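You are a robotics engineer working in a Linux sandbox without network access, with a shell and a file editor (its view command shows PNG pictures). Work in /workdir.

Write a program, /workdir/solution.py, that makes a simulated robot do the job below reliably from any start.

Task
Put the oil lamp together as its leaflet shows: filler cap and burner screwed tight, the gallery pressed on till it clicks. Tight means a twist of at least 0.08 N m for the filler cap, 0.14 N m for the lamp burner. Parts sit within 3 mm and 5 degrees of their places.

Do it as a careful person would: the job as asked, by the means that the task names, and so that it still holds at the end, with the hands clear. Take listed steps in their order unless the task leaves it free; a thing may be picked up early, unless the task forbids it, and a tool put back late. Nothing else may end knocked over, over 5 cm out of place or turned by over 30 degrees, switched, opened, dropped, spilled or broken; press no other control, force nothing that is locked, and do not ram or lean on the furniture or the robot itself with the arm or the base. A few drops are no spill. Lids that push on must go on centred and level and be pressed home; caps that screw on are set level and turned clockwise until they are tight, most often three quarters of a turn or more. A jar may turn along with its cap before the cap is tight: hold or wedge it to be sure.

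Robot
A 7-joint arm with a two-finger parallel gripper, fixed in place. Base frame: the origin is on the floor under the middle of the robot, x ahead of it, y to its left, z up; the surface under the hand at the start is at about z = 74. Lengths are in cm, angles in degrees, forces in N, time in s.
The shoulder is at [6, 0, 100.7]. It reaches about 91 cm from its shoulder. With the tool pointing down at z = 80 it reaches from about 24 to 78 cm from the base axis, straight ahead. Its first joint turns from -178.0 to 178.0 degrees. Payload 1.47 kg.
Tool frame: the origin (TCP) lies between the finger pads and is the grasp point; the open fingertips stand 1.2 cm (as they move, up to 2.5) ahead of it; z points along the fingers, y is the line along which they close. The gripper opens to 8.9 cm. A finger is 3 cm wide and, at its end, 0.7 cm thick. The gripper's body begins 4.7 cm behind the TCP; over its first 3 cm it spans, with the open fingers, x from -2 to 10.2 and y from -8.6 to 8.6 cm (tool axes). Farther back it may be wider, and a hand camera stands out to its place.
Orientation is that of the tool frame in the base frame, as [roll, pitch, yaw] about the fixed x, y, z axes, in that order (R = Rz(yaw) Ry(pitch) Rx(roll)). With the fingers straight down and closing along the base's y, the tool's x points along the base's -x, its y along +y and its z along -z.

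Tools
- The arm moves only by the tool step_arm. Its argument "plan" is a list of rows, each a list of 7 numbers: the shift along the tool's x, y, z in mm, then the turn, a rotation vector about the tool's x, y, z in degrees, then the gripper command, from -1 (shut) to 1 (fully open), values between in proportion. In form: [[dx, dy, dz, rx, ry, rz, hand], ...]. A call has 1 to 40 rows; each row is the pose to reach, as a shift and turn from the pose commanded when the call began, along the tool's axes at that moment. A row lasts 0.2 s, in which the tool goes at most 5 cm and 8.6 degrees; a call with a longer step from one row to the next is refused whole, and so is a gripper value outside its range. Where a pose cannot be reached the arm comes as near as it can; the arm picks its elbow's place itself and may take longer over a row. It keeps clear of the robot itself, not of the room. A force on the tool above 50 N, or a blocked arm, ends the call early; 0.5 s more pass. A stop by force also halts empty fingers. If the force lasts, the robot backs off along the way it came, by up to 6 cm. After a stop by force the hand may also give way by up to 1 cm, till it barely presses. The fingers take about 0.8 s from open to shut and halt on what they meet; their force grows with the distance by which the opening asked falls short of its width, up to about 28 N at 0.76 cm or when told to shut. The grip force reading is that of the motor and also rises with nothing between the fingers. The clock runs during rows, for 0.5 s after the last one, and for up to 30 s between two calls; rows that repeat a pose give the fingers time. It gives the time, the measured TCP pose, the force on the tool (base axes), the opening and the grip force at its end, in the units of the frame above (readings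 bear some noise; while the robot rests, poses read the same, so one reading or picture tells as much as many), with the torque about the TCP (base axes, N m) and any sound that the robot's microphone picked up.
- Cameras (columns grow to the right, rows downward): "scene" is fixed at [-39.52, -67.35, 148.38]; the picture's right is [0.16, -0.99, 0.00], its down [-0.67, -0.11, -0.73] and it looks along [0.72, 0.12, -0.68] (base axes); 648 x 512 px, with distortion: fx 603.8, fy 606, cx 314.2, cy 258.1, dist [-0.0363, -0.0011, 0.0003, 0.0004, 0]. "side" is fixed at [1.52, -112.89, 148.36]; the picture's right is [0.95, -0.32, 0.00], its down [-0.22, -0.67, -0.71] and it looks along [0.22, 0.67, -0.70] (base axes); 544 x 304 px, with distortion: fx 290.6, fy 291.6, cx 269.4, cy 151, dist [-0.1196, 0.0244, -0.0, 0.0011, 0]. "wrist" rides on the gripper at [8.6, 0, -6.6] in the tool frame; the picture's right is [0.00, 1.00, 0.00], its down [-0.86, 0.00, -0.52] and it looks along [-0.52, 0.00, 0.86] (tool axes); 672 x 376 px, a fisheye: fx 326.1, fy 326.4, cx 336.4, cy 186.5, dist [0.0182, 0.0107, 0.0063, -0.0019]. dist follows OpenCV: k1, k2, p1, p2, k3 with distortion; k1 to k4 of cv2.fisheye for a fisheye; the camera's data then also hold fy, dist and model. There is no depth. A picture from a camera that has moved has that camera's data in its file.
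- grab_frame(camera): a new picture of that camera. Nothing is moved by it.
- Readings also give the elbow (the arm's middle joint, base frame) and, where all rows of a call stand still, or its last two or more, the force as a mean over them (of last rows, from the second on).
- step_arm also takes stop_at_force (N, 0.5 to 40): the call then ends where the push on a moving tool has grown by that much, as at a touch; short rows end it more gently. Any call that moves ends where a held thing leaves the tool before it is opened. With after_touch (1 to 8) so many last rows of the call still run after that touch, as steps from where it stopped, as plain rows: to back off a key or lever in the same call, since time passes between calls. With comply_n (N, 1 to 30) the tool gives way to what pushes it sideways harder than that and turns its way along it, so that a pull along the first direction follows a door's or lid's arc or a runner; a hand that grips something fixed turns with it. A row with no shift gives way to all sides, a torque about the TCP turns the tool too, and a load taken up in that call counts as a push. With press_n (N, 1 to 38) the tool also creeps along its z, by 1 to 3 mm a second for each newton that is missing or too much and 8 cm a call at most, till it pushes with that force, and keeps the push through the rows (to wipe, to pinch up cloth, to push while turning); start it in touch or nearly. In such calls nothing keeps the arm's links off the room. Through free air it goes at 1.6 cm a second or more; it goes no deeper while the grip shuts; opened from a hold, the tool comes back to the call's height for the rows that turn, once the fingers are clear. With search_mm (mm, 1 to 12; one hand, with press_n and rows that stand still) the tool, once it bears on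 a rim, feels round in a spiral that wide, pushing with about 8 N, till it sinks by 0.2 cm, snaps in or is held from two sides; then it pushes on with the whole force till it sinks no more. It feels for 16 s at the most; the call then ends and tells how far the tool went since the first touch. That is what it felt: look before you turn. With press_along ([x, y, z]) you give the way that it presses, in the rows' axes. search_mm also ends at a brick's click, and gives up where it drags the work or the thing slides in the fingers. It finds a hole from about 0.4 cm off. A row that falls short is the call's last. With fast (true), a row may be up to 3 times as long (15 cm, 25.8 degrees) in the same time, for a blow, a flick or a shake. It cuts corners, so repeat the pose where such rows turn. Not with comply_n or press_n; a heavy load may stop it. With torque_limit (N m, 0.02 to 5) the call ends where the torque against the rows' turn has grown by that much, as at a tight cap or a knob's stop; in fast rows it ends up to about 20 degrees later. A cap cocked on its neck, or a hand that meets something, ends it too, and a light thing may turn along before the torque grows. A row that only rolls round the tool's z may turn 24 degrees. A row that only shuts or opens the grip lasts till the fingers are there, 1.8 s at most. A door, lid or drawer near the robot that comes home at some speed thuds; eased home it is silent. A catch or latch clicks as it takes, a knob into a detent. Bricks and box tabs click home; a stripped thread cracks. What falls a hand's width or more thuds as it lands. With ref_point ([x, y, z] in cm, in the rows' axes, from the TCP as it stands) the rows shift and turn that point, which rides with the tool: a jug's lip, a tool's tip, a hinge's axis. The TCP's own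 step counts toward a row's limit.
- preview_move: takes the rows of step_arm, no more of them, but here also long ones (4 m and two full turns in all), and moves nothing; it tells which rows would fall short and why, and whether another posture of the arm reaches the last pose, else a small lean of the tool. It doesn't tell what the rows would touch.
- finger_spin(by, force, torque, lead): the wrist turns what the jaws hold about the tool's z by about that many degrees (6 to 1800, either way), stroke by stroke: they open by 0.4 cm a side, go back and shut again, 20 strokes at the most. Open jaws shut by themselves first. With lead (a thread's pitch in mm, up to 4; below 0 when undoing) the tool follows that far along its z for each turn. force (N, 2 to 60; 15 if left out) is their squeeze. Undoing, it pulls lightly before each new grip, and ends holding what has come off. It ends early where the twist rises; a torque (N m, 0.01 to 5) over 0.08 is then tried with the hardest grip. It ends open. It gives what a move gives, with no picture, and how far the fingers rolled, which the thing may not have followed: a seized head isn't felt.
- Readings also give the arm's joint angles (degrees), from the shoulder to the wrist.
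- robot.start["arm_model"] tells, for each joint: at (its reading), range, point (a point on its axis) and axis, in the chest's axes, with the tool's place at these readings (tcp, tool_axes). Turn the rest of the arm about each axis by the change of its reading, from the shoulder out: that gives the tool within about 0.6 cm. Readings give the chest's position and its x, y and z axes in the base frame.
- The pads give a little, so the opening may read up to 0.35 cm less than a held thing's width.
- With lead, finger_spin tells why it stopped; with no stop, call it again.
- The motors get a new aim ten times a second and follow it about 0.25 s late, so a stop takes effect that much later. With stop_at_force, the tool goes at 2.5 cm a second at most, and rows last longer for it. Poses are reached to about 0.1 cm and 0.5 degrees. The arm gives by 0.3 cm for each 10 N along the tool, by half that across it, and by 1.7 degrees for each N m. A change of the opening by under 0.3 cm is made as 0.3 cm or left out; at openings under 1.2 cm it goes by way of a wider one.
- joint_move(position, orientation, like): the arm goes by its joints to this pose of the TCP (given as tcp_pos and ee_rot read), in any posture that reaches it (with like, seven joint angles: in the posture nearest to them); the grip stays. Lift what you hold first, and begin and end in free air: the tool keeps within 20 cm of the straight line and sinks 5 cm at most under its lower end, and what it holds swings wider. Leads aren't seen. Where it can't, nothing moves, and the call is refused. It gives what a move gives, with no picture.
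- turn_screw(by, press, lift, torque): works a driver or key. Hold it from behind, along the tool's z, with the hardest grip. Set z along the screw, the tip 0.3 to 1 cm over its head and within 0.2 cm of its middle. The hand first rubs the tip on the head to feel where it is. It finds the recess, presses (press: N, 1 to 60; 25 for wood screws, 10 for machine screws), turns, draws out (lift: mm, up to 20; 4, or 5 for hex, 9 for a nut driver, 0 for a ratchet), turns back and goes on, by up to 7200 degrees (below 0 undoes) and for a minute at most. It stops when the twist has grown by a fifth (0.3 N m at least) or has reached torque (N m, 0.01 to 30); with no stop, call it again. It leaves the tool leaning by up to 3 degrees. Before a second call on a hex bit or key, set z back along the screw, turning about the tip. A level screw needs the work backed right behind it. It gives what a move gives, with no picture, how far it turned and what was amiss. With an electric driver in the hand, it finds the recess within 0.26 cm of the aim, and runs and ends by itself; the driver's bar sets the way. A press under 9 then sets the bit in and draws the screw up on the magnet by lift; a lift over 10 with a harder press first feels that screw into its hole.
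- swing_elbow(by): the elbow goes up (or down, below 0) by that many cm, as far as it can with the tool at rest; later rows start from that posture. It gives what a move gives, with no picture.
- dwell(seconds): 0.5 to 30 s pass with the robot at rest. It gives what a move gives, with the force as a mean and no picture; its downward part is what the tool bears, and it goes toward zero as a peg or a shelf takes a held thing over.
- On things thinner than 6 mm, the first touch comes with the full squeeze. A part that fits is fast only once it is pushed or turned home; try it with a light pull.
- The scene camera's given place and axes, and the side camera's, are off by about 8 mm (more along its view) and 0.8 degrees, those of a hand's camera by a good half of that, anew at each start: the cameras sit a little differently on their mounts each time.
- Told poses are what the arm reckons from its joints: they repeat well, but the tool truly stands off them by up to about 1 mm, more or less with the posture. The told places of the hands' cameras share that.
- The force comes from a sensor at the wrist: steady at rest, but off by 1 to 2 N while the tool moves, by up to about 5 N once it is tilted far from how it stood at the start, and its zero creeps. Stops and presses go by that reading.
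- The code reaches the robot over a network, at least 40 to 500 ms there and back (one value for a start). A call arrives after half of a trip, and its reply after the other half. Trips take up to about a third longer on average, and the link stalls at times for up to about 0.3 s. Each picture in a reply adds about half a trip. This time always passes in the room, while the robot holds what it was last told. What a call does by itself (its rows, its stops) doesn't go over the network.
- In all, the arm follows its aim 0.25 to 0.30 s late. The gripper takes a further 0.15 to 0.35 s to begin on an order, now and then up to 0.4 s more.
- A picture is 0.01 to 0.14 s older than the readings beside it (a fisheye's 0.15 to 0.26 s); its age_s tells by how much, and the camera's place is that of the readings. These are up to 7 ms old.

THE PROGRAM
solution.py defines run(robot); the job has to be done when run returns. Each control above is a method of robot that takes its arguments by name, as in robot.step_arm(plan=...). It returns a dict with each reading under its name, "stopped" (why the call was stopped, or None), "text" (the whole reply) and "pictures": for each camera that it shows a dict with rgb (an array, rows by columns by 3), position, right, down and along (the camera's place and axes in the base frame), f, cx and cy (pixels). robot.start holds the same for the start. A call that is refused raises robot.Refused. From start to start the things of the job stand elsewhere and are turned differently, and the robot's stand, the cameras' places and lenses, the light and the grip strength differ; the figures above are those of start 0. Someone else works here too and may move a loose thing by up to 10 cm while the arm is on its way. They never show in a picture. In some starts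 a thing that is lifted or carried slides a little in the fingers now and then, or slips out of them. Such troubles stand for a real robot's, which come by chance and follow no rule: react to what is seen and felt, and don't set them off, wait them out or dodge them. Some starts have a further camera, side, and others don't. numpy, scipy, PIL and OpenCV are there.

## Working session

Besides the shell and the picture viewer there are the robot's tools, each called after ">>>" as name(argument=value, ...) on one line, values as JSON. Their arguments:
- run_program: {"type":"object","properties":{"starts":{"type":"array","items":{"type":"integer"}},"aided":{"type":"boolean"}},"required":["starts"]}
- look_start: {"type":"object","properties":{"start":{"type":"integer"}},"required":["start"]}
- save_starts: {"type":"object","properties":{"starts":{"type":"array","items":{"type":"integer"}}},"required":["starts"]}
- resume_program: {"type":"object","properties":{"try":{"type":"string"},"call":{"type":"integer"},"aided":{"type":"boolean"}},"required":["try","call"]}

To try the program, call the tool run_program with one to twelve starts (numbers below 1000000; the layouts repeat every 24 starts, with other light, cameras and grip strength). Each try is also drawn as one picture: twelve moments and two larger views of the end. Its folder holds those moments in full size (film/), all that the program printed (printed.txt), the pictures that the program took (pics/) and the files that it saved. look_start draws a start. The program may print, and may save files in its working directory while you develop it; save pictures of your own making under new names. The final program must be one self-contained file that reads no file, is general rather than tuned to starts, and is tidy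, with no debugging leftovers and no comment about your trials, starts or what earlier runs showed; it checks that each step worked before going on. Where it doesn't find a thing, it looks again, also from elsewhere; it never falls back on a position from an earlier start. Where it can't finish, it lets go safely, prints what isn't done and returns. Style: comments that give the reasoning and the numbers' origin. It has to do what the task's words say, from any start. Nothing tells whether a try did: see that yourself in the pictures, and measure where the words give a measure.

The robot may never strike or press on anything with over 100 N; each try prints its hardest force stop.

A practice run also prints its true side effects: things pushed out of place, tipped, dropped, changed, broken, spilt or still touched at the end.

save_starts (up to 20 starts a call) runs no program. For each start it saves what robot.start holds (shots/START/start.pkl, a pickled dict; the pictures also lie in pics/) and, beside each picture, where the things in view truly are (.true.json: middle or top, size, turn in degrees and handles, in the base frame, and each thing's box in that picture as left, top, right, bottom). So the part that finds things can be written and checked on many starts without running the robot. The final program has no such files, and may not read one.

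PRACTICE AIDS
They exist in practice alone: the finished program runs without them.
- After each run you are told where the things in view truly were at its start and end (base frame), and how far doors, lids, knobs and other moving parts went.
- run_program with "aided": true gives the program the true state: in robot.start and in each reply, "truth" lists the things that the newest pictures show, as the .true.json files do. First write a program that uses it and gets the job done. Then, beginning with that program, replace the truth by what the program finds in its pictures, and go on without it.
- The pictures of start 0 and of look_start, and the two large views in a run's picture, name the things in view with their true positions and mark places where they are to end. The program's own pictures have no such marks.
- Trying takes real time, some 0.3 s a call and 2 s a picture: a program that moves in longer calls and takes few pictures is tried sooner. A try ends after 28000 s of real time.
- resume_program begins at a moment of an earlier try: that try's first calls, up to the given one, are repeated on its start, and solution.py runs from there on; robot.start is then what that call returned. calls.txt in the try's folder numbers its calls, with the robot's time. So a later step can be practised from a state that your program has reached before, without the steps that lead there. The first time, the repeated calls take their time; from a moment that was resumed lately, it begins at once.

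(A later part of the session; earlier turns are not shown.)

```bash
cd /workdir; cat src/h_find.py src/i_plan.py
```

```text
def best_views(views, point, others, count):
    """The nearest views that have the point in plain sight."""
    good = [v for v in views if v.shows(v.project(point), 12) and not v.hidden(point[None], others)[0]]
    return sorted(good, key=lambda v: v.pixel_size(point))[:count]


def resting(shape, tilt, yaw, place):
    """The shape, tilted toward the heading `yaw`, with its middle over `place` and its lowest point at that height."""
    axis = turn(heading(yaw + 90), tilt) @ UP
    low = (shape.outline[:, 1] * axis[2] - shape.outline[:, 0] * np.hypot(*axis[:2])).min()
    return Body(shape, place - axis * [1, 1, 0] * shape.height / 2 - UP * low, axis)


def glass_support(body, views, others):
    """Glass has faint edges all round, where a chance match has one strong line: its weakest quarter counts most."""
    totals, counts = np.zeros(4), np.full(4, 5.0)
    for view in views:
        points, pixels, normals = view.outline(body, others)
        offsets = points - body.middle
        quarter = 2 * (offsets @ body.axis > 0) + (offsets @ np.cross(body.axis, body.middle - view.eye) > 0)
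        totals += np.bincount(quarter, np.minimum(view.agreement(pixels, normals), 0.35), 4)
        counts += np.bincount(quarter, minlength=4)
    return np.sort(totals / counts) @ [0.6, 0.4, 0.2, 0]


def likeness(part, body, views, others):
    """How surely the views show the part as this body, by its edges and its colour."""
    looks, points = [0.0], body.skin(part.shape.bound / 3)
    for view in views:
        pixels = view.project(points)
        material = view.materials[part.material] + part.shape.clear * view.materials["green"]
        looks += list(sample(material, pixels[view.shows(pixels) & ~view.hidden(points, others)]))
    if part.shape.clear:
        return glass_support(body, views, others) * min(1, np.mean(looks) / 0.5) ** 2
    # Hollows, glints and mirrored things take up to two thirds of a part.
    return support([body], views, others) * min(1, np.mean(looks) / 0.33)


def open_end_down(cap, views):
    """The cap, turned end for end if its darker end isn't the open one: its outline hardly tells them apart."""
    def darkness(body):
        rim, hole = (placed(spun(np.tile([r, 0.0], (12, 1)), np.arange(12) * np.pi / 6), body.base, body.frame)
                     for r in (0.93, 0.4))
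        return sum(np.log(sample(v.image[..., 0], v.project(rim)).mean() / sample(v.image[..., 0], v.project(hole)).mean()) - 0.08
                   for v in views if angle(v.eye - body.base, -body.axis) < 68)

    return max(cap, cap.flipped(), key=darkness)


def refine(part, body, views, table, reaches=(3, 2, 2)):
    """The body fitted to the views, with its likeness."""
    others = table.others(part)
    views = best_views(views, body.middle, others, 6)
    # One view doesn't tell height from distance, so it only touches up what is known.
    aside, up, swivel = (1, 1, 20) if len(views) > 1 else (0.1, 0.005, 1.5)
    body = fit([body], views, others, (aside, aside, up, swivel, swivel), reaches=reaches)[0]
    if part is CAP and len(views) > 1:
        body = open_end_down(body, views)
    if part is WICK and body.axis[2] < 0:
        body = body.flipped()
    level, yaw = table.level_under(body), azimuth(body.axis)
    if level:
        tilt = min(part.shape.rests, key=lambda rest: abs(rest - body.tilt))
        body = resting(part.shape, tilt, yaw, np.r_[body.middle[:2], level])
        axes = np.c_[UP, heading(yaw + 90), heading(yaw)]
        body = fit([body], views, others, (0.005, aside, aside, swivel, 1 if tilt % 180 else 0.01), axes, reaches)[0]
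    # What would stick in a leaflet or another part, or hang beyond the table's edge, is a chance match.
    skin = body.skin(0.7)
    fits = nearest(skin, others) > -0.5 and table.headroom(body.middle[None]) > -1 and table.read(table.top, body.middle)
    return fits * likeness(part, body, views, others), body


def grid(radius, view, point, levels=(0,)):
    """Level shifts up to the radius, fine enough not to step over an edge that the view shows at the point."""
    ticks = np.linspace(-radius, radius, 2 * int(radius / view.pixel_size(point) / 2.5) + 3)
    return np.stack(np.meshgrid(ticks, ticks, levels), -1).reshape(-1, 3)


def slide(body, shifts, views, others):
    """The body at the best of the shifts, with its score."""
    scores = scan([body], shifts, views, others)
    return scores.max(), body.moved(np.eye(3), shifts[scores.argmax()])


def search(part, places, radius, tilts, views, table, levels=(0, 0.5, 1)):
    """The likeliest body of the part, with its likeness: near any of the places, at any of the tilts and levels."""
    shape, others, found = part.shape, table.others(part), []
    for place in places:
        place = np.r_[place[:2], TABLE]
        seen_by = best_views(views, place + UP * (max(levels) + 1), others, 4)
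        for tilt in tilts if len(seen_by) > 1 else ():
            shifts = grid(radius, seen_by[-1], place, levels)
            for yaw in np.linspace(0, 360, int(np.sin(np.radians(tilt)) * (16 + 3 * shape.bound)) + 1, endpoint=False):
                found.append(slide(resting(shape, tilt, yaw, place), shifts, seen_by, others))
    fitted = [refine(part, body, views, table) for _, body in sorted(found, key=first, reverse=True)[:8]]
    return max(fitted, key=first, default=(0.0, None))


def detect(part, views, table):
    """The likeliest body of the part on the open ground, with its likeness. Its colour tells where to try its outline."""
    shape, ground = part.shape, table.open_ground(0, part)
    high, low = (table.votes(views, TABLE + height, part.material) * ground
                 for height in (1 + 0.7 * shape.height, 0.5 + min(shape.radius, shape.height / 2)))
    standing = table.peaks(np.maximum(high, low), shape.covers, shape.radius + 1.6)
    lying = table.peaks(low, lambda radii: radii < 0.8 * shape.bound, 1.5 * shape.bound + 1)
    radius = 0.6 + 0.3 * shape.bound
    # Glass takes on the colour of what is behind it, so for it the ground is gone over tile by tile.
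    places = (table.points[::15, ::15][ground[::15, ::15]], 3.0) if shape.clear else (standing[:12], radius)
    best = search(part, *places, {0}, views, table, (0, 1))
    if best[0] < 1.8 * part.faint or shape.bound < 3:
        places = [*standing[:3], *lying[:6]]
        best = max(best, search(part, places, radius, {14, 28, *shape.rests}, views, table), key=first)
    return best


def detect_font(views, table):
    """The font's body, under one of the largest patches of brass at the height of its belly."""
    places = table.peaks(table.votes(views, TABLE + 6, "brass"), FONT.shape.covers, 12)[:3] + UP * TABLE
    found = [slide(Body(FONT.shape, place), grid(4, views[0], place), best_views(views, place + UP * 7, (), 5), ())[1]
             for place in places]
    return max(found, key=lambda body: likeness(FONT, body, views, ()), default=None)


def detect_neck(font, views):
    """The filler neck's body: a stub somewhere on a circle round the font's axis."""
    necks = [Body(NECK.shape, font.at(NECK.seat) + NECK_OFFSET * heading(yaw)) for yaw in np.arange(0, 360, 2.5)]
    views = best_views(views, font.at(15), (), 6)
    neck = max(necks, key=lambda body: support([body], views, [font]))
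    return fit([neck], views, [font], (0.2, 0.2, 0.02, 0.01, 0.01), reaches=(2, 2))[0]


def track_held(body, R, view, others):
    """The held body as the view shows it. It may have swivelled between the pads or slid down them, but not across."""
    down = unit(R[:, 1] * R[2, 1] - UP)
    axes = np.c_[np.cross(R[:, 1], down), R[:, 1], down]

    def fitted(start, slack):
        found = fit([start], [view], others, slack, axes, (4, 3, 2, 2))[0]
        return support([found], [view], others), found

    score, still = fitted(body, (0.2, 0.06, 0.01, 1.5, 4))
    shifts = np.stack(np.meshgrid([-0.2, 0, 0.2], 0, np.arange(0, 2.5, 0.1)), -1).reshape(-1, 3) @ axes.T
    swivels = [turn(R[:, 1], degrees) for degrees in range(-28, 29, 4)]
    found = [slide(body.moved(swivel, body.middle - swivel @ body.middle), shifts, [view], others) for swivel in swivels]
    slid = max((fitted(start, (0.01, 0.06, 0.2, 1.5, 5)) for _, start in sorted(found, key=first)[-3:]), key=first)
    # The camera looks at it aslant, so a slide down and a shift sideways look much alike. Only the slide can be large.
    plausible = np.linalg.norm(still.middle - body.middle) < 0.22
    return slid if slid[0] > (1.3 if plausible else 0.95) * score else (score, still)


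YAWS = np.arange(0, 360, 15)
BACK_OFF = 5.0  # cm along the fingers from which the hand looks at a part before it closes in
LIFT = 4.0


def jaws(part):
    """The opening with which the fingers come to a part and leave it."""
    return min(part.grip[0] + (2.4 if part is SHADE else 1.3), FULL_OPENING)


@lru_cache
def holds(part):
    """Ways to hold the part, best first: a cost, the fingers' pitch against its axis, and its body in the tool frame."""
    width, low, high = part.grip
    tip, wall, anchor = fingertip(width), np.linspace(low, high, 41)[:, None], max((low + high) / 2, high - 1)
    # The ring is too wide for the jaws, so they pinch its rim.
    asides = (6.77, -6.77) if part is RING else (0,)
    way_in = np.concatenate([hand_points(width + 0.7)] + [hand_points(jaws(part)) - UP * back for back in (1.5, 3, BACK_OFF)])
    found = []
    for pitch, x, y, depth in product(range(-150, 151, 10), np.arange(-3, 4) * 0.4, asides, (0, 0.2, 0.4, 0.6, 0.8, 1.1, 1.7)):
        axis = aim(0, pitch).T @ UP
        held = Body(part.shape, np.array([x, y, tip - depth]) - axis * anchor, axis)
        # The pads touch it along a line, which counts for less where it runs close to their edges.
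        across, _, along = held.at(wall).T
        bite = np.mean(np.clip(np.minimum((1.5 - np.abs(across)) / 0.3, (tip - along) / 0.6), 0, 1)) * (high - low)
        if bite > 0.3 and nearest(way_in, [held]) > 0.12:
            # At a pitch below zero the camera is under the hand, where it sees less of the lamp.
            found.append((1.2 / bite + 0.2 * x * x + (pitch / (50 if pitch > 0 else 35)) ** 2, pitch, held))
    return sorted(found, key=first)


def tool_poses(held, body, yaws):
    """Tool poses that make `held` of the tool frame into `body`, turned by each of the yaws about its axis."""
    level, closing = heading(azimuth(body.axis) + 90), unit(np.array([0, 1, 0]) - held.axis * held.axis[1])
    R = np.c_[body.axis, level, np.cross(body.axis, level)] @ np.c_[held.axis, closing, np.cross(held.axis, closing)].T
    R = Rotation.from_rotvec(np.radians(yaws)[:, None] * body.axis).as_matrix() @ R
    return body.base - R @ held.base, R


def nearest_pose(held, body, R):
    """The tool pose nearest to the axes R that makes `held` into `body`."""
    R = swing(R @ held.axis, body.axis) @ R
    return body.base - R @ held.base, R


def roomy_poses(table, part, held, body, rise, margin=0.15):
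    """Tool poses for the part as `body` from which the hand can back off and rise, each with the room it has."""
    p, R = tool_poses(held, body, YAWS)
    hand = hand_points(jaws(part))
    tips = np.r_[hand[hand[:, 2] > hand[:, 2].max() - 0.1], finger_corners(part.grip[0])]
    keep = (R[:, 2, 2] < -0.25) & (table.clearance(placed(tips, p, R), part) > margin)
    p, R = p[keep], R[keep]
    way_back = p[:, None] - np.linspace(0, BACK_OFF, 4)[:, None] * R[:, None, :, 2]
    way_up = p[:, None] + np.linspace(0, rise, 4)[1:, None] * UP
    points = placed(hand, np.concatenate([way_back, way_up], 1), R[:, None])
    room = nearest(points, table.others(part)).min(1)
    keep = np.minimum(room, table.headroom(points).min(1)) > margin
    return p[keep], R[keep], room[keep]


def easiest(arm, p, R, room, rise):
    """The cost and the pose of the one that is easiest to reach, back off from and rise from."""
    if not len(p):
        return np.inf, None, None
    costs = arm.postures(np.r_[p, p - BACK_OFF * R[:, :, 2], p + rise * UP], np.r_[R, R, R])[1].reshape(3, -1).max(0)
    costs = costs + 0.7 * np.maximum(2 - room, 0) ** 2
    return costs.min(), p[costs.argmin()], R[costs.argmin()]


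def plan_carry(arm, table, part, lift, targets, rise):
    """The easiest way to bring the part to one of the targets: its hold, the tool's axes for taking it, the target."""
    best, tried = (np.inf, None), Counter()
    for cost, pitch, held in holds(part):
        # Holds of one pitch are much alike to the arm, so two of each are enough.
        if cost > best[0] or tried[pitch] >= 2:
            continue
        takes = roomy_poses(table, part, held, table.bodies[part], lift)
        puts = [roomy_poses(table, part, held, target, rise) for target in targets if len(takes[0])]
        if any(len(put[0]) for put in puts):
            tried[pitch] += 1
            take_cost, _, R = easiest(arm, *takes, lift)
            for target, put in zip(targets, puts) if cost + take_cost < best[0] else ():
                best = min(best, (cost + take_cost + easiest(arm, *put, rise)[0], (held, R, target)), key=first)
    return best[1]


def plan_route(arm, table, points, part, p, R):
    """Poses and postures that lead to (p, R) with room for the points of the tool frame, or None.

    The straight way by the joints is tried first, then ever higher ones.
    """
    def stop(p, R, level):
        # High up the arm doesn't reach so far out.
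        places = np.r_[p[:2], level] - np.array([0, 4, 8, 14])[:, None] * heading(arm.bearing(p))
        postures, costs = arm.postures(places, [R] * 4)
        best = (costs + np.arange(4)).argmin()
        return [(places[best], R, postures[best])] if level > p[2] + 1 and np.isfinite(costs[best]) else []

    goal, cost = arm.postures(p, R)
    for level in (0, 86, 93, 100, 107, 114, 121) if np.isfinite(cost[0]) else ():
        stops = stop(arm.p, arm.R, level) + stop(p, R, level) + [(p, R, goal[0])]
        postures = [arm.q] + [posture for _, _, posture in stops]
        way = np.concatenate([np.linspace(a, b, int(np.abs(b - a).max() / 2) + 3) for a, b in zip(postures, postures[1:])])
        at, axes = arm.forward(way)[:2]
        room = table.clearance(placed(points, at, axes), part)
        # Close to either end the way may be as tight as that end is.
        ends = [room[k] - 0.25 + 0.15 * np.linalg.norm(at - at[k], axis=1) for k in (0, -1)]
        if (room >= np.minimum(np.minimum(*ends), 2.5)).all():
            return stops
    return None
```

```bash
cd /workdir; cat src/j_work.py src/k_job.py
```

```text
class Worker:
    """Looks, moves and handles one part at a time."""

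    def __init__(self, robot):
        self.arm = Arm(robot)
        self.mount = None  # how the hand's camera sits off its told place
        self.views = []  # pictures since anything last moved
        self.part = self.held = None  # the part in the fingers, and its body in the tool frame
        self.table = Table(self.arm.shoulder, self.arm.bearing(self.arm.p))
        self.bearing = self.arm.bearing(self.arm.p)
        # The work lies on and between two green boards, which stand in a line along the table.
        fixed = [View(picture) for name, picture in robot.start["pictures"].items() if name != "wrist"]
        boards = [self.table.corner + corners.mean(0) * Table.CELL @ self.table.axes for corners in self.table.boards(fixed)]
        if len(boards) == 2:
            right, left = sorted(boards, key=self.arm.bearing)
            self.bearing = self.arm.bearing((right + left) / 2)
            self.table = Table(self.arm.shoulder, azimuth(left - right) - 90)

    @property
    def carried(self):
        return self.held.moved(self.arm.R, self.arm.p)

    def points(self):
        """Points on the hand and on what it holds, in the tool frame."""
        hand = hand_points(round(self.arm.width, 1))
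        return np.r_[hand, self.held.skin(1.0)] if self.part else hand

    def travel(self, p, R):
        stops = plan_route(self.arm, self.table, self.points(), self.part, p, R)
        if stops is None:
            raise Trouble("no free way for the hand")
        self.arm.swing_through(stops)

    def look(self):
        picture = self.arm.robot.grab_frame(camera="wrist")["pictures"]["wrist"]
        view = View(picture, np.zeros(6) if self.mount is None else self.mount)
        view.add_fingers(self.arm.p, self.arm.R, self.arm.width)
        self.views.append(view)
        return view

    def look_from(self, eye, R):
        """Take a picture with the camera there, or somewhat higher, if the hand can get there."""
        for p in eye - R @ CAMERA + np.array([0, 5, 10])[:, None] * UP:
            if self.table.clearance(placed(self.points(), p, R)) > 3:
                stops = plan_route(self.arm, self.table, self.points(), self.part, p, R)
                if not stops:
                    break
                self.arm.swing_through(stops)
                return self.look()
        return None

    def survey(self, offset):
        """Zigzag over the table, 38 cm above it, so that several pictures show each place from different sides."""
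        self.arm.grip(FULL_OPENING)
        for k in np.arange(-4, 5) * (1 if self.arm.bearing(self.arm.p) < self.bearing else -1):
            yaw = self.bearing + 9 * k + offset
            self.look_from(np.r_[self.arm.shoulder[:2], TABLE + 38] + heading(yaw) * (62 if k % 2 else 49), aim(yaw, 35 if k % 2 else 31))

    def look_around(self, point, distance, count):
        """Up to `count` pictures of the point from different sides; the steeper ones are for far points."""
        self.arm.grip(FULL_OPENING)
        views = []
        for yaw, tilt in (100, 3), (0, 58), (-100, 3), (0, 0), (50, 50), (-50, 50), (0, 30), (0, 72):
            R = aim(self.arm.bearing(point) + yaw, tilt)
            if len(views) < count:
                views += filter(None, [self.look_from(point - R @ CAMERA_AXIS * distance, R)])
        return views

    def take(self, part, held, R, lift):
        """Close in on the part after a last look at it, grip it and lift it."""
        arm, table = self.arm, self.table
        arm.grip(jaws(part))
        p, R = nearest_pose(held, table.bodies[part], R)
        self.travel(p - BACK_OFF * R[:, 2], R)
        view, body = self.look(), table.bodies[part]
        shifted = slide(body, grid(0.9, view, body.middle), [view], table.others(part))[1]
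        still, moved = (refine(part, start, [view], table, (4, 3, 2, 2)) for start in (body, shifted))
        score, body = moved if moved[0] > 1.25 * still[0] else still
        debug("hover", part, body, score)
        if score < part.faint:
            raise Trouble("it is no longer where it was seen")
        table.bodies[part], self.views = body, []
        p, R = nearest_pose(held, body, R)
        arm.move(p - 0.8 * BACK_OFF * R[:, 2], R)
        arm.move(p, R, stride=0.5, stop_at_force=5)
        if np.linalg.norm(arm.p - p) > 0.3:
            debug("blocked", part, None, (arm.p - p) @ R, arm.force, arm.stopped[:80], arm.q)
            arm.shift(-BACK_OFF * R[:, 2])
            raise Trouble("the fingers met something on their way to it")
        if arm.stopped:
            arm.shift(-0.15 * R[:, 2])
        arm.grip(0)
        debug("grip", part, None, arm.width)
        if not -0.2 < arm.width - part.grip[0] < 0.35:
            self.release(part)
            raise Trouble("the fingers didn't close on it as planned")
        # The pads have centred it between them and squared it to their faces.
        found = body.moved(arm.R.T, -arm.R.T @ arm.p)
        axis, height = found.axis * [1, 0, 1], np.mean(part.grip[1:])
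        gripped = found.at(height) * [1, 0, 1] + held.at(height) * [0, 1, 0]
        self.part, self.held = part, Body(part.shape, gripped - unit(axis) * height, axis)
        arm.shift(UP * lift, stride=1.0)
        self.check_grip()

    @property
    def holding(self):
        return self.arm.width > self.part.grip[0] - 0.22 and "left the tool" not in self.arm.stopped

    def check_grip(self):
        if not self.holding:
            raise Trouble("it slipped out of the fingers")

    def check_held(self, view):
        """Bring what is known of the held part up to date with a picture."""
        self.check_grip()
        score, body = track_held(self.carried, self.arm.R, view, self.table.others(self.part))
        debug("held", self.part, body, score, self.arm.R.T @ (body.middle - self.carried.middle), angle(body.axis, self.carried.axis))
        self.held = body.moved(self.arm.R.T, -self.arm.R.T @ self.arm.p)

    def carry_over(self, target, rise):
        """Bring the held part to `rise` above the target."""
        self.check_held(self.look())
        _, p, R = easiest(self.arm, *roomy_poses(self.table, self.part, self.held, target, rise, -0.1), rise)
        if p is None:
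            raise Trouble("it can't be put there as it lies in the fingers")
        self.travel(p + UP * rise, R)

    def lower(self, target):
        """Lower the held part till it touches, and tell how far above the target that is."""
        p, R = nearest_pose(self.held, target, self.arm.R)
        self.arm.move(np.r_[self.arm.p[:2], p[2] - 0.5], stride=0.3, stop_at_force=2.5)
        self.check_grip()
        return self.carried.base[2] - target.base[2]

    def release(self, part):
        if self.part:
            self.table.bodies[part] = self.carried
        self.part, self.held, self.views = None, None, []
        self.arm.grip(jaws(part))
        self.arm.shift(-BACK_OFF * self.arm.R[:, 2], stride=1.0)

    def set_down(self, target):
        self.carry_over(target, 2.0)
        self.check_held(self.look())
        self.arm.move(*nearest_pose(self.held, target.moved(np.eye(3), UP), self.arm.R))
        self.lower(target)
        self.release(self.part)

    def free_hand(self):
        """After trouble: back off, and set down whatever is still in the fingers."""
        arm, part = self.arm, self.part
        if part and not self.holding:
            self.part = self.held = None
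        if self.part:
            arm.shift(UP * 2, stride=1.0, stop_at_force=8)
            tilt = min(part.shape.rests, key=lambda rest: abs(rest - self.carried.tilt))
            self.set_down(self.spare_places(part, tilt)[0])
        else:
            arm.grip(max(arm.opening, arm.width + 1))
            arm.shift(-3 * arm.R[:, 2], stride=1.0, stop_at_force=8)

    def spare_places(self, part, tilt):
        """Bodies of the part at this tilt on a free spot; lying across the arm, it can be reached from either end."""
        spot = self.table.free_spot(part, self.arm.shoulder)
        return [resting(part.shape, tilt, self.arm.bearing(spot) + yaw, spot) for yaw in ((90, -90) if tilt % 180 else (0,))]


# Where to try next, in mm along and across the camera's line of sight, when a part lands on a rim.
NUDGES = ((0, 0), (0, 0), (0.8, 0), (-0.8, 0), (0, 0.8), (0, -0.8),
          (1.2, 1.2), (1.2, -1.2), (-1.2, 1.2), (-1.2, -1.2), (2, 0), (-2, 0), (0, 2), (0, -2))
ATTEMPTS = 3
TIGHT = 1.5  # times the twist that the task asks for


class Assembly(Worker):
    """Builds the lamp up on its font."""

    def __init__(self, robot):
        super().__init__(robot)
        self.lamp = [FONT, NECK]  # what is together so far
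        self.fastened = set()  # what has got tight or has clicked
        self.surveys = 0

    def seat(self, part, above=0.0):
        """The part's body at its place on the lamp, in line with what it goes on."""
        font, host = self.table.bodies[FONT], self.table.bodies[part.host]
        return Body(part.shape, np.r_[host.at(part.meets - part.host.seat)[:2], font.base[2] + part.seat + above])

    def rise(self, part):
        """How far above its seat the part clears what stands in line with it."""
        top = part.meets if part is CAP else max(other.seat + other.shape.height for other in self.lamp)
        return top + 1.2 - part.seat

    def shift_lamp(self, shift):
        for part in self.lamp:
            self.table.bodies[part] = self.table.bodies[part].moved(np.eye(3), shift)

    def find_lamp(self):
        """Find the font in the survey, then fit it and the camera's mount to pictures from all sides of it."""
        table, font = self.table, detect_font(self.views, self.table)
        if font is None:
            raise Trouble("the font isn't to be seen")
        if self.mount is None:
            self.mount, (table.bodies[FONT],) = calibrate(np.zeros(6), [font], self.views, (12, 8, 5, 3), False)
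            table.map_ground(self.views)
            self.look_around(font.at(9), 29, 4)
            self.mount, (font,) = calibrate(self.mount, [table.bodies[FONT]], self.views, (12, 8, 5, 3), False)
            self.mount, (font,) = calibrate(self.mount, [font], self.views, (5, 3, 2, 2), True)
            table.bodies[FONT] = Body(FONT.shape, np.r_[font.base[:2], TABLE])
        else:
            font = fit([font], self.views, (), (1, 1, 0.001, 0.01, 0.01))[0]
            self.shift_lamp(font.base - table.bodies[FONT].base)
            self.look_around(font.at(12), 29, 3)
        if CAP not in self.lamp:
            table.bodies[NECK] = detect_neck(table.bodies[FONT], self.views)
        debug("font", FONT, table.bodies[FONT], support([table.bodies[FONT]], self.views), azimuth(table.bodies[NECK].base - table.bodies[FONT].base), support([table.bodies[NECK]], best_views(self.views, font.at(15), (), 6), [font]), self.mount)

    def take_stock(self):
        """Survey the table afresh, and find the lamp and all loose parts."""
        self.views = []
        self.survey((0, 4.5, -4.5)[self.surveys % 3])
        self.surveys += 1
        self.find_lamp()
        table, loose = self.table, [part for part in LARGEST_FIRST if part not in self.lamp]
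        known = {part: table.bodies.pop(part) for part in loose if part in table.bodies}
        for part, body in known.items():
            score, body = refine(part, body, self.views, table)
            if score > 1.5 * part.faint:
                table.bodies[part] = body
        for part in without(loose, *table.bodies):
            score, body = max(detect(part, self.views, table), self.detect_on_lamp(part, known), key=first)
            debug("detect", part, body, score)
            if score > part.faint:
                table.bodies[part] = body

    def detect_on_lamp(self, part, known):
        if part is not LEAFLET_ORDER[len(self.lamp) - 2] or part not in known:
            return 0.0, None
        levels, radius = np.arange(part.seat, part.meets + 0.3, 0.4), 0.6 + 0.25 * part.shape.height
        return search(part, [self.seat(part).base], radius, {0, 10, 20, 30}, self.views, self.table, levels)

    def inspect(self, part):
        """Settle from close by how a part lies that doesn't plainly stand."""
        body = self.table.bodies[part]
        if body.tilt > 0.5 or not self.table.level_under(body):
            views = self.look_around(body.middle, 17 + 1.5 * part.shape.bound, 3) + self.views
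            found = search(part, [body.middle], 1.6, {14, 28, *part.shape.rests}, views, self.table)
            score, body = max(refine(part, body, views, self.table, (5, 3, 2, 2)), found, key=first)
            debug("inspect", part, body, score)
            if score < part.faint:
                raise Trouble("it is no longer where it was seen")
            self.table.bodies[part] = body

    def fetch(self, part):
        """Get the part into the fingers so that it can be put on; if need be, set it down and take it anew."""
        arm, table = self.arm, self.table
        for _ in range(5):
            self.inspect(part)
            body, seat = table.bodies[part], self.seat(part, part.travel)
            on_lamp = np.linalg.norm((body.base - seat.base)[:2]) < 2
            lift = seat.base[2] + self.rise(part) - body.base[2] if on_lamp else LIFT
            plan = plan_carry(arm, table, part, lift, [seat], self.rise(part) - part.travel)
            direct = plan is not None
            # Failing that, it is set down as nearly upright as the hand can turn it, or at least in the open.
            for tilt in sorted(rest for rest in part.shape.rests if rest < body.tilt + 45):
                # A squat part may be let go 15 degrees short of how it is to rest, which keeps the pads' corners off the table.
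                short = 15 if body.tilt > tilt + 45 and part.shape.radius > part.shape.height / 2 else 0
                plan = plan or plan_carry(arm, table, part, lift, self.spare_places(part, tilt + short), 2.0)
            if plan is None:
                raise Trouble("the hand can't get at it")
            held, R, target = plan
            debug("plan", part, None, direct, azimuth(held.axis[[2, 0]] * [-1, 1]), held.base, angle(R[:, 2], -UP))
            self.take(part, held, R, lift)
            if direct:
                return
            self.set_down(target)
        raise Trouble("it doesn't come to lie so that it can be put on")

    def sight_lamp(self, view, part, others):
        """Fit the lamp, and then the part's host, to a close picture, if that shows enough of them."""
        table, level = self.table, (0.001, 0.01, 0.01)
        lamp = [table.bodies[member] for member in self.lamp if member is not CAP and (member is not NECK or part is CAP)]

        def fitted(shift):
            found = fit([body.moved(np.eye(3), shift) for body in lamp], [view], others, (0.08, 0.08, *level))
            return support(found, [view], others), found[0].base - lamp[0].base

        shifts = grid(0.8, view, lamp[0].middle)
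        still, moved = fitted(np.zeros(3)), fitted(shifts[scan(lamp, shifts, [view], others).argmax()])
        score, shift = moved if moved[0] > 1.3 * still[0] else still
        debug("sight", FONT, lamp[0].moved(np.eye(3), shift), score, shift)
        if score > 0.14:
            self.shift_lamp(shift)
            host, others = table.bodies[part.host], table.others(part, part.host) + others
            table.bodies[part.host] = fit([host], [view], others, (0.03, 0.03, *level), reaches=(3, 2, 2))[0]
            debug("host", part.host, table.bodies[part.host], support([table.bodies[part.host]], [view], others), table.bodies[part.host].base - host.base)

    def line_up(self, part, above, nudge=(0, 0)):
        """Measure the held part against the lamp in one picture, so that the camera's errors cancel, and set it over its seat."""
        view = self.look()
        self.check_held(view)
        if part.shape.clear:
            view.block(self.carried.skin(1.0))
        self.sight_lamp(view, part, [self.carried])
        along = heading(azimuth(self.carried.base - view.eye))
        aside = (nudge[0] * along + nudge[1] * np.cross(UP, along)) / 10
        p, R = nearest_pose(self.held, self.seat(part, above).moved(np.eye(3), aside), self.arm.R)
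        if p[2] < self.arm.p[2] - 0.5:
            self.arm.move(np.r_[p[:2], self.arm.p[2]], R)
        self.arm.move(p, R, stride=0.5, stop_at_force=4)

    def put_on(self, part):
        """Lower the held part onto the lamp as far as it goes by its weight."""
        arm, rim = self.arm, part.meets - part.seat
        self.carry_over(self.seat(part, part.travel), self.rise(part) - part.travel)
        self.line_up(part, rim + 0.6)
        for nudge in NUDGES:
            self.line_up(part, rim + 0.4, nudge)
            short = self.lower(self.seat(part, part.travel))
            debug("lower", part, self.carried, short, arm.force, arm.stopped[:30])
            if 0.25 < short < rim - part.travel - 0.3:
                # It is in, but rubs: let the hand give way sideways.
                arm.run([(arm.p, arm.R)] * int(6 + 10 * short), press_n=4, comply_n=1, press_along=(arm.R.T @ -UP).tolist())
                short = self.carried.base[2] - self.seat(part, part.travel).base[2]
                debug("ease", part, self.carried, short, arm.force, arm.stopped[:30])
            if short < 0.3:
                return self.release(part)
            arm.shift(UP * 0.8)
        arm.shift(UP * (self.rise(part) - part.travel - short), stride=1.0, stop_at_force=8)
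        raise Trouble("it doesn't go onto its place")

    def upright_poses(self, part, fingertips, opening):
        """The longest run of free poses, turning clockwise, with the fingers straight down to this height on the part."""
        body = self.table.bodies[part] = self.seat(part, part.travel)
        p = body.at(fingertips + fingertip(opening))
        R = np.array([aim(self.arm.bearing(p) + yaw, 0) for yaw in range(120, -121, -5)])
        free = self.table.clearance(placed(hand_points(opening), p, R), part) > 0.2
        runs = np.split(np.arange(len(R)), np.flatnonzero(~free))
        run = max((run[free[run]] for run in runs), key=len)
        if len(run) < 6:
            raise Trouble("the hand has no room over it")
        return p, R[run]

    def screw_tight(self, part):
        """Turn the part clockwise, stroke by stroke, till it resists, then inch it tight."""
        arm, opening = self.arm, part.grip[0] + 0.8
        # The fingertips stay clear of what is under the wall they take, or they would turn it back.
        p, R = self.upright_poses(part, part.grip[1] + 0.3, opening)
        R = R[max(len(R) - 35, 0) // 2:][:35]
        stroke = 5 * (len(R) - 1)
        self.travel(p + UP * BACK_OFF, R[0])
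        arm.grip(opening)
        arm.move(p + UP * 0.8 * BACK_OFF, R[0])
        arm.move(p, R[0], stride=0.5, stop_at_force=5)
        snug, twist = False, 0.0
        for _ in range(1800 // stroke):
            idle = arm.twist
            arm.grip(0)
            if abs(arm.width - part.grip[0]) > 0.2:
                break
            if snug:
                # A stop by torque backs the hand off and so loosens the thread again: the last degrees are
                # turned in small steps, pressing the font down so that it doesn't turn along.
                for _ in range(min(stroke // 3, 14)):
                    if twist < TIGHT * part.twist:
                        arm.roll(3, comply_n=2, press_n=9)
                        twist = arm.twist - idle
                        debug("inch", None, None, twist, azimuth(arm.R[:, 0]), arm.force, arm.stopped[:30])
                snug = twist > 0.5 * part.twist
            else:
                arm.roll(stroke, torque_limit=1.2 * part.twist, comply_n=2, press_n=3)
                snug = "torque" in arm.stopped or arm.twist - idle > 0.5 * part.twist
            turned = (azimuth(R[0].T @ arm.R[:, 0]) + 90) % 360 - 90
            debug("stroke", part, None, turned, stroke, arm.twist - idle, arm.p - p, arm.force, arm.stopped[:50])
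            arm.grip(opening)
            if twist >= TIGHT * part.twist:
                break
            p = np.r_[(p + arm.p)[:2] / 2, p[2]]
            arm.run([(p, axes) for axes in [arm.R, *R[:int(max(turned, 0) / 5) + 1][::-4], R[0], R[0]]])
        arm.shift(UP * BACK_OFF, stride=1.0)
        if twist < TIGHT * part.twist:
            raise Trouble("it doesn't get tight")
        self.fastened.add(part)

    def press_home(self, part):
        """Press on the part's rim with both fingertips, ever harder, till it clicks."""
        arm, opening = self.arm, 3.3
        p, R = self.upright_poses(part, part.shape.height, opening)
        R = max(R, key=lambda axes: np.trace(axes.T @ arm.R))
        self.travel(p + UP * 3, R)
        arm.grip(opening)
        arm.move(p + UP * 2, R)
        arm.heard = ""
        arm.move(p - UP, R, stride=0.3, stop_at_force=4)
        for force in 10, 16, 22, 27, 31, 35, 38:
            if part not in self.fastened:
                arm.run([(arm.p, arm.R)] * 6, press_n=force, comply_n=2)
                debug("press", part, None, force, arm.p - p, arm.force, arm.stopped[:60], arm.heard)
            if "snap" in arm.heard or "click" in arm.heard:
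                self.fastened.add(part)
        arm.shift(UP, stride=0.5)
        arm.grip(jaws(part))
        arm.move(p + UP * BACK_OFF, R, stride=1.0)
        if part not in self.fastened:
            raise Trouble("it doesn't click")

    def check_seat(self, part, above):
        """Make sure, in a picture from where the hand stands, that the part is that far above its seat."""
        view, others = self.look(), self.table.others(part)
        self.sight_lamp(view, part, [self.seat(part, above)])
        seat = self.table.bodies[part] = self.seat(part, above)
        body = slide(seat, np.arange(-0.3, 1.5, 0.08)[:, None] * UP, [view], others)[1]
        body = fit([body], [view], others, (0.05, 0.05, 0.3, 1, 1), reaches=(3, 2, 2))[0]
        score = likeness(part, body, [view], others)
        debug("sits", part, body, score, body.base - seat.base, body.tilt)
        if score < 0.7 * part.faint or np.linalg.norm(body.base - seat.base) > 0.3 or body.tilt > 4:
            raise Trouble("it doesn't sit in its place")

    def add(self, part):
        """One step of the leaflet, from wherever the part now is."""
        if part not in self.table.bodies:
            raise Trouble("it isn't to be seen")
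        body, seat = self.table.bodies[part], self.seat(part, part.travel / 2)
        if np.linalg.norm(body.base - seat.base) > 0.25 + part.travel / 2 or body.tilt > 4:
            if part in self.fastened:
                raise Trouble("it is fast, but not seen in its place")
            self.fetch(part)
            self.put_on(part)
            self.check_seat(part, part.travel)
        if part.travel and part not in self.fastened:
            self.screw_tight(part) if part.twist else self.press_home(part)
            self.check_seat(part, 0)
        self.table.bodies[part] = self.seat(part)
        self.lamp.append(part)

    def build(self):
        """Do the steps in order, each with a few attempts; returns the parts that are left undone."""
        for k, part in enumerate(LEAFLET_ORDER):
            for attempt in range(ATTEMPTS):
                try:
                    if attempt:
                        self.free_hand()
                    if attempt or not k:
                        self.take_stock()
                    self.add(part)
                    break
                except (Trouble, self.arm.robot.Refused) as trouble:
                    print(f"{part.name}: {trouble}")
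            else:
                return LEAFLET_ORDER[k:]
        return ()


def run(robot):
    print([part.name for part in Assembly(robot).build()])
```

```bash
cd /workdir; cat tools/dbg.py tools/build.py tools/tr.py tools/low.py tools/lg.sh tools/x6.py tools/x7.py tools/ed.py
```

```text
import pickle,time,traceback
np.set_printoptions(precision=2,suppress=True,linewidth=200)
KEY={FONT:'lamp font',CAP:'filler cap',WICK:'tube wick',BURNER:'lamp burner',RING:'shade ring',GALLERY:'chimney gallery',SPREADER:'flame spreader',CHIMNEY:'lamp chimney',SHADE:'lamp shade',COVER:'dust cover'}
D=dict(T={},clock=0,n=0,shots=[],t0=time.time(),w=None)
LOG=open('log.txt','w'); _print=print
def print(*a,file=None,**k):
    _print(*a,file=LOG,flush=True)
    pass
def debug(tag,part,body,*more):
    t=D['T'].get(KEY.get(part)); s=f"{D['n']:3d} {D['clock']:4.0f}s {tag} {part.name.split()[-1] if part else ''}"
    if body is not None:
        s+=f" e{(body.middle-t['centre'])} tilt {body.tilt:.0f}/{t['tilt']}" if t else f" at{body.middle} tilt {body.tilt:.0f}"
    if tag=='held' and t: s+=f" T{(body.middle-t['centre'])@D['w'].arm.R}"
    if tag=='font' and t: s+=f" yaw {t['yaw']}"
    print(s,*[f'{m:.2f}' if isinstance(m,(float,np.floating)) else m for m in more],file=LOG,flush=True)
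    if body is not None and D['shots']: D['shots'][-1]['marks'].append((tag,part.name,body.base,body.axis))
class Spy:
    def __init__(s,robot): s.r=robot; s.start=robot.start; s.Refused=robot.Refused; s.note(robot.start)
    def note(s,d):
        D['T'].update({t['name']:t for t in d.get('truth') or []}); D['clock']=d.get('clock',D['clock'])
        if d.get('heard'): print('      heard',d['heard'])
    def __getattr__(s,name):
        def call(**k):
            d=getattr(s.r,name)(**k); D['n']+=1; s.note(d)
            if name=='grab_frame':
                a=D['w'].arm; D['shots'].append(dict(n=D['n'],pic=d['pictures'][k['camera']],p=a.p,R=a.R,w=a.width,truth={t['name']:t for t in d.get('truth') or []},marks=[],bodies={p.name:(b.base,b.axis) for p,b in D['w'].table.bodies.items()}))
            if name=='joint_move' and (np.abs(np.array(d['joint angles'])-k['like']).max()>15 or d['stopped']): print('      jm',np.array(k['like']),np.array(d['joint angles']),d['stopped'])
            if name=='step_arm' and d['stopped'] and 'stop_at_force' not in k and 'torque_limit' not in k: print('      stopped',D['n'],d['stopped'][:150])
            return d
        return call
_init=Worker.__init__
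def init(s,robot): D['w']=s; _init(s,robot)
Worker.__init__=init
_run=run
def run(robot):
    try: _run(Spy(robot))
    except Exception: print(traceback.format_exc()[-700:])
    pickle.dump(dict(shots=D['shots'],mount=D['w'].mount,heights=D['w'].table.heights.astype(np.float16),corner=D['w'].table.corner,axes=D['w'].table.axes),open('log.pkl','wb'))
    print('END',D['n'],'calls',len(D['shots']),'pics',round(time.time()-D['t0']),'s real',round(time.process_time()),'cpu')
import glob,sys
s=''.join(open(f).read() for f in sorted(glob.glob('/workdir/src/[a-y]_*.py')))
for f in sys.argv[1:]: s+='\n'+open(f).read()
open('/workdir/solution.py','w').write(s)
compile(s,'solution.py','exec')
# tr.py run-prefix [context] : trouble lines of each log, with the lines before them
import sys,glob,re
n=int(sys.argv[2]) if len(sys.argv)>2 else 1
for f in sorted(glob.glob(f'/workdir/runs/{sys.argv[1]}*/log.txt')):
    L=[re.sub(r' +',' ',l.strip()).replace('[ ','[').replace(' ]',']') for l in open(f)]; L=[l for l in L if not re.match(r'\d+ \d+s (host|sight|inch|detect|font)',l)]
    print('==',f.split('/')[-2],L[-1][4:]); last=-1
    for i,l in enumerate(L[:-1]):
        if not re.match(r'\d+ \d+s ',l) and l not in('heard snap','[]'):
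            for j in range(max(i-n,last+1),i+1):
                if L[j]!='heard snap': print('  ',L[j][:125])
            last=i
import sys,glob,re
from collections import defaultdict
A=defaultdict(list)
for f in sorted(sum([glob.glob(f'/workdir/runs/{a}*/log.txt') for a in sys.argv[1:]],[])):
    c=0;e=''
    for l in open(f):
        w=l.split()
        if len(w)>3 and w[2]=='grip': c=0;e=''
        if len(w)>3 and w[2]=='lower': c+=1; p=w[3]
        if len(w)>3 and w[2]=='ease': e='e'
        if len(w)>3 and w[2]=='sits' and c: A[p].append(f'{c}{e}'); c=0
        if "doesn't go onto" in l: A[p].append('X'); c=0
for k,v in A.items(): print(k,*v)
#!/bin/bash
# lg.sh run [from-call] [to-call] : the log without routine lines
awk -v a=${2:-0} -v b=${3:-9999} '{ if ($1+0>0) n=$1+0; if (n>=a && n<=b) print }' /workdir/runs/$1/log.txt | grep -v -E "${X:-detect|sight|host}" | sed -E 's/ +/ /g; s/stopped in row ([0-9]+): the/r\1/; s/\[ /[/g; s/ \]/]/g' | cut -c1-${W:-150}
import pickle
np.set_printoptions(precision=2,suppress=True,linewidth=170)
def debug(*a): pass
def mkarm(robot,n):
    st=robot.start; robot.start=pickle.load(open(f'/workdir/shots/{n}/start.pkl','rb')); a=Arm(robot); robot.start=st; a.read(st); return a
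def run(robot):
    a=mkarm(robot,7); rd=a.read; last={}; LOG=open('log.txt','w')
    def read(d): last.update(d); rd(d)
    a.read=read; p0,R0=a.p,a.R
    def say(t):
        T={x['name']:x for x in last.get('truth') or []}
        print(t,a.p-p0,round(angle(a.R[:,2],R0[:,2]),1),a.force,[(*T[k]['centre'],T[k]['tilt']) for k in NAMES if k in T],a.stopped[:60],a.heard,last['clock'],file=LOG,flush=True)
    go(a,say,p0,R0,last)
NAMES=['lamp burner','tube wick']
def go(a,say,p0,R0,last):
    a.opening=0; al=(a.R.T@-UP).tolist()
    def back(d=(0,0)):
        a.move(np.r_[a.p[:2],p0[2]+0.7],stride=.3,comply_n=1); a.move(p0+[*d,0.7],R0); a.move(p0+[*d,-0.1],stride=0.3,stop_at_force=2.5); say('touch')
    for d in (0,0),(.15,0),(-.15,0),(0,.15),(0,-.15):
        back(d); a.run([(a.p,a.R)]*3,press_n=3,search_mm=3,press_along=al); say('search')
def sub(f,a,b):
    f='/workdir/src/'+f if '/' not in f else f
    s=open(f).read(); assert s.count(a)==1,(f,a[:60],s.count(a)); open(f,'w').write(s.replace(a,b))
def between(f,a,b,new):
    f='/workdir/src/'+f; s=open(f).read(); i=s.index(a); j=s.index(b,i+1) if b else len(s); open(f,'w').write(s[:i]+new+s[j:])
```

View /workdir/start0/pics/000_scene.png

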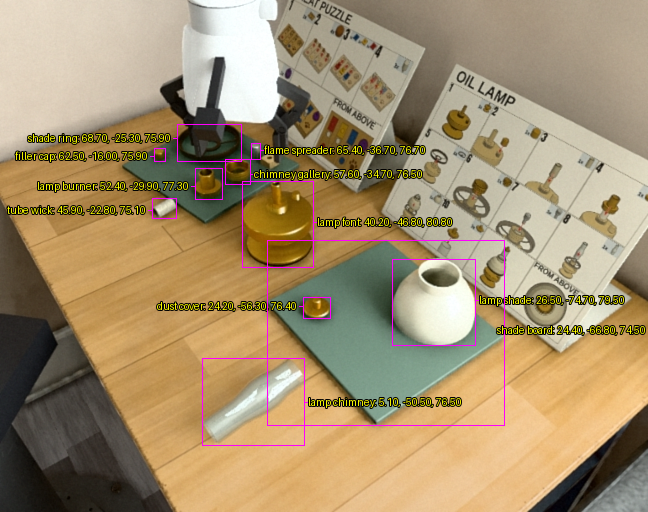

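```bash
cd /workdir; python3 tools/low.py 026 027; python3 tools/tr.py 027 2 | cut -c1-140; cat runs/029_start7/log.txt | cut -c1-200
```

```text
cap 1 1 1 1 1 1 1 1 1
wick 2 1 1 4 1 3 2e 1
burner 7 1 2 1e 3e 1 2 X 2
ring 2 1 1 1 1 1 1 1
gallery 1 2 1 1 3 1 1 2
spreader 1 1 2 1 3 1 3
chimney 1e 1 1 1 1 1 4
shade X 1 1 1 1 1
cover 1 1 1 1 1
== 027_start0 694 calls 151 pics 1412 s real 166 cpu
   250 454s hover gallery e[-0.03 -0.02 -0.03] tilt 0/0 0.35
   253 461s grip gallery 5.08
   stopped 254 stopped in row 5: the held thing left the tool; the commanded pose is now the measured one
   gallery: it slipped out of the fingers
   327 579s press gallery 35 [0.3 0.3 -0.26] [0.2 2. 36.]
   328 581s press gallery 38 [0.17 0.17 -0.46] [0.5 -2.3 37.4]
   gallery: it doesn't click
   424 740s plan chimney True 50.00 [-9.94 0. 9.99] 44.60
   429 751s hover chimney e[0.07 -0.07 -0.04] tilt 95/95 0.08
   chimney: it is no longer where it was seen
   500 862s lower chimney e[0.2 -0.17 -1.95] tilt 0/1 -0.47 [0.5 0.4 -0.6]
   503 866s sits chimney e[0.01 -0.05 0.25] tilt 0/0 0.03 [0. 0.06 0.23] 0.21
   chimney: it doesn't sit in its place
   568 997s sits shade e[-0.07 -0.05 -0.06] tilt 0/0 0.33 [0.01 -0.03 -0.03] 0.08
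   568 997s plan cover True 0.00 [0. 0. 3.8] 0.00
   dust cover: no free way for the hand
   631 1100s held cover e[-0.04 0.01 -0.] tilt 1/1 T[-0.03 0.01 -0.03] 0.19 [-0.01 0.01 -0.01] 0.78
   633 1104s lower cover e[-0.05 -0.01 -0.01] tilt 1/1 -0.56 [0.2 0.2 0.]
   heard thud
   636 1108s sits cover e[9.73 -6.88 26.41] tilt 0/133 0.01 [0.03 -0.05 1.46] 0.16
   dust cover: it doesn't sit in its place
   694 1198s inspect cover e[0.01 -0.11 0.03] tilt 133/133 0.37
   dust cover: the hand can't get at it
   ['dust cover']
== 027_start17 432 calls 74 pics 927 s real 132 cpu
== 027_start18 198 calls 51 pics 442 s real 83 cpu
   113 203s lower cap e[-0.04 0.01 0.04] tilt 0/0 -0.01 [0.5 0.3 0.2] stopped in row 6: the force on
   116 207s sits cap e[-0.08 -0.03 0.23] tilt 0/0 0.12 [0.02 0.02 0.18] 0.19
   filler cap: it doesn't sit in its place
   filler cap: it isn't to be seen
   filler cap: it isn't to be seen
   ['filler cap', 'wick', 'burner', 'shade ring', 'gallery', 'flame spreader', 'chimney', 'shade', 'dust cover']
== 027_start22 425 calls 77 pics 1023 s real 158 cpu
== 027_start4 453 calls 82 pics 881 s real 108 cpu
   130 211s plan wick True 0.00 [0. 0. 3.76] 0.00
   135 222s hover wick e[0.01 0.13 -0.02] tilt 0/0 0.00
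   wick: it is no longer where it was seen
   359 566s grip spreader 1.84
   361 567s held spreader e[0.05 0.02 0.01] tilt 76/78 T[0.01 -0.05 -0.] 0.33 [-0.02 -0.04 -0.04] 1.11
   jm [-26.17 35.11 -3.32 107.6 -32.97 -11.27 56.82] [-26.5 34.8 -0.2 109.4 -16.8 -11.6 41.1] None
== 027_start7 638 calls 132 pics 1243 s real 155 cpu
   227 336s held burner e[-0.03 0.08 -0.03] tilt 0/1 T[-0.08 -0.02 0.04] 0.32 [-0.07 -0.03 0.01] 0.31
   229 338s lower burner e[-0.03 0.05 -0.01] tilt 0/1 3.27 [0. -0.6 0.] stopped in row 3: the force on
   burner: it doesn't go onto its place
   408 606s press gallery 35 [0.22 0.08 -0.49] [-0.7 1.8 35.6]
   409 607s press gallery 38 [0.18 0.05 -0.53] [-0.3 0.9 37.5]
   gallery: it doesn't click
   529 781s lower chimney e[0. 0.03 0.04] tilt 0/0 0.02 [-0.3 -0.2 0.4] stopped in row 8: the force on
   532 784s sits chimney e[0.09 0.19 -0.31] tilt 0/0 0.04 [0.04 -0.06 -0.33] 0.37
   chimney: it doesn't sit in its place
touch [ 0.03  0.03 -0.11] 0.0 [-0.1 -0.1 -1.1] [(33.0, -51.0, 88.7, 3), (32.8, -50.9, 85.8, 0)]   291.6
search [-0.08  0.08 -3.2 ] 0.1 [ 0.2 -0.6  1.1] [(32.8, -50.9, 85.6, 0), (32.9, -51.0, 85.8, 0)] stopped in row 3: it sank and bears again, or is held from t  301.6
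touch [ 0.16 -0.04  0.15] 0.2 [ 0.  -0.4  0.2] [(33.1, -51.1, 89.0, 0), (32.9, -51.0, 85.8, 0)] stopped in row 4: the force on the tool changed by as much a  307.8
search [-0.08  0.06 -3.21] 0.4 [ 0.4 -0.9  0.1] [(32.8, -50.9, 85.6, 0), (32.9, -51.0, 85.8, 0)] stopped in row 3: it sank and bears again, or is held from t  316.5
touch [-0.12 -0.04  0.1 ] 0.1 [ 0.1 -0.2 -1.1] [(32.8, -51.0, 88.9, 1), (32.9, -51.0, 85.8, 0)] stopped in row 4: the force on the tool changed by as much a  322.6
search [-0.09  0.06 -3.18] 0.6 [0.6 0.2 0.3] [(32.8, -50.9, 85.6, 0), (32.8, -51.0, 85.8, 0)] stopped in row 3: it sank and bears again, or is held from t  331.8
touch [0.01 0.13 0.07] 0.1 [-0.1 -0.6 -0.1] [(32.9, -50.9, 88.9, 1), (32.8, -50.9, 85.8, 0)] stopped in row 4: the force on the tool changed by as much a  337.8
search [-0.08  0.08 -3.18] 0.5 [-0.8 -0.6  0. ] [(32.8, -50.9, 85.6, 0), (32.9, -50.9, 85.8, 0)] stopped in row 3: it sank and bears again, or is held from t  344.9
touch [-0.03 -0.2   0.16] 0.4 [ 0.3 -0.1  0.4] [(32.9, -51.2, 89.0, 0), (32.8, -50.9, 85.8, 0)] stopped in row 4: the force on the tool changed by as much a  350.9
search [-0.08  0.08 -3.17] 0.4 [ 0.5 -0.4  0.4] [(32.8, -50.9, 85.6, 0), (32.8, -50.9, 85.8, 0)] stopped in row 3: it sank and bears again, or is held from t  364.1
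```

```bash
cd /workdir; X="detect|host" W=170 tools/lg.sh 027_start7 385 440; grep -n "" runs/027_start7/calls.txt | sed -n 398,415p | cut -c1-160
```

```text
385 570s held gallery e[0.02 0.08 -0.03] tilt 1/1 T[-0.06 -0.05 0.01] 0.27 [-0.01 -0.02 -0.] 0.50
385 570s sight font e[0.05 -0. -0.03] tilt 0/0 0.35 [0.01 -0. -0.]
388 573s held gallery e[0. -0.03 -0.05] tilt 0/1 T[0.02 0.01 0.05] 0.29 [0.03 0.02 0.01] 0.03
388 573s sight font e[0.05 -0.02 -0.03] tilt 0/0 0.34 [-0.01 -0.02 -0.]
390 576s lower gallery e[0.04 0.06 -0.05] tilt 0/1 2.46 [0.1 -0.3 -0.8] r4 force on
392 577s held gallery e[0.02 -0.02 -0.07] tilt 0/1 T[0.01 -0. 0.07] 0.28 [-0.01 0. -0.] 0.06
392 577s sight font e[0.05 -0.03 -0.03] tilt 0/0 0.33 [-0. -0.01 -0.]
394 582s lower gallery e[-0.05 0.04 -0.02] tilt 0/1 -0.01 [-0.1 0.1 0.5] r13 force o
397 585s sight font e[0.04 0. -0.03] tilt 0/0 0.36 [-0.01 0.03 -0.]
397 585s sits gallery e[-0.05 0.1 -0.13] tilt 0/0 0.30 [0.02 0.01 -0.13] 0.19
403 594s press gallery 10 [0.05 -0.04 0.02] [-0.5 1.1 10.5] 
404 596s press gallery 16 [0.08 -0.06 -0.07] [-0.3 1.2 14.6] 
405 599s press gallery 22 [0.38 0.11 -0.41] [2. 3.5 19.7] 
406 602s press gallery 27 [0.18 0.05 -0.49] [-1.1 2.2 26.8] 
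407 604s press gallery 31 [0.19 0.06 -0.46] [-0.7 0.8 30.5] 
408 606s press gallery 35 [0.22 0.08 -0.49] [-0.7 1.8 35.6] 
409 607s press gallery 38 [0.18 0.05 -0.53] [-0.3 0.9 37.5] 
gallery: it doesn't click
398:398 586.5 s joint_move
399:399 587.6 s dwell
400:400 588.8 s step_arm
401:401 589.9 s step_arm
402:402 592.2 s step_arm
403:403 594.1 s step_arm
404:404 596.5 s step_arm
405:405 599.0 s step_arm
406:406 601.8 s step_arm
407:407 603.7 s step_arm
408:408 605.5 s step_arm
409:409 607.4 s step_arm
410:410 608.6 s step_arm
411:411 610.7 s step_arm
412:412 612.8 s step_arm
413:413 614.0 s step_arm
414:414 616.1 s step_arm
415:415 617.3 s step_arm
```

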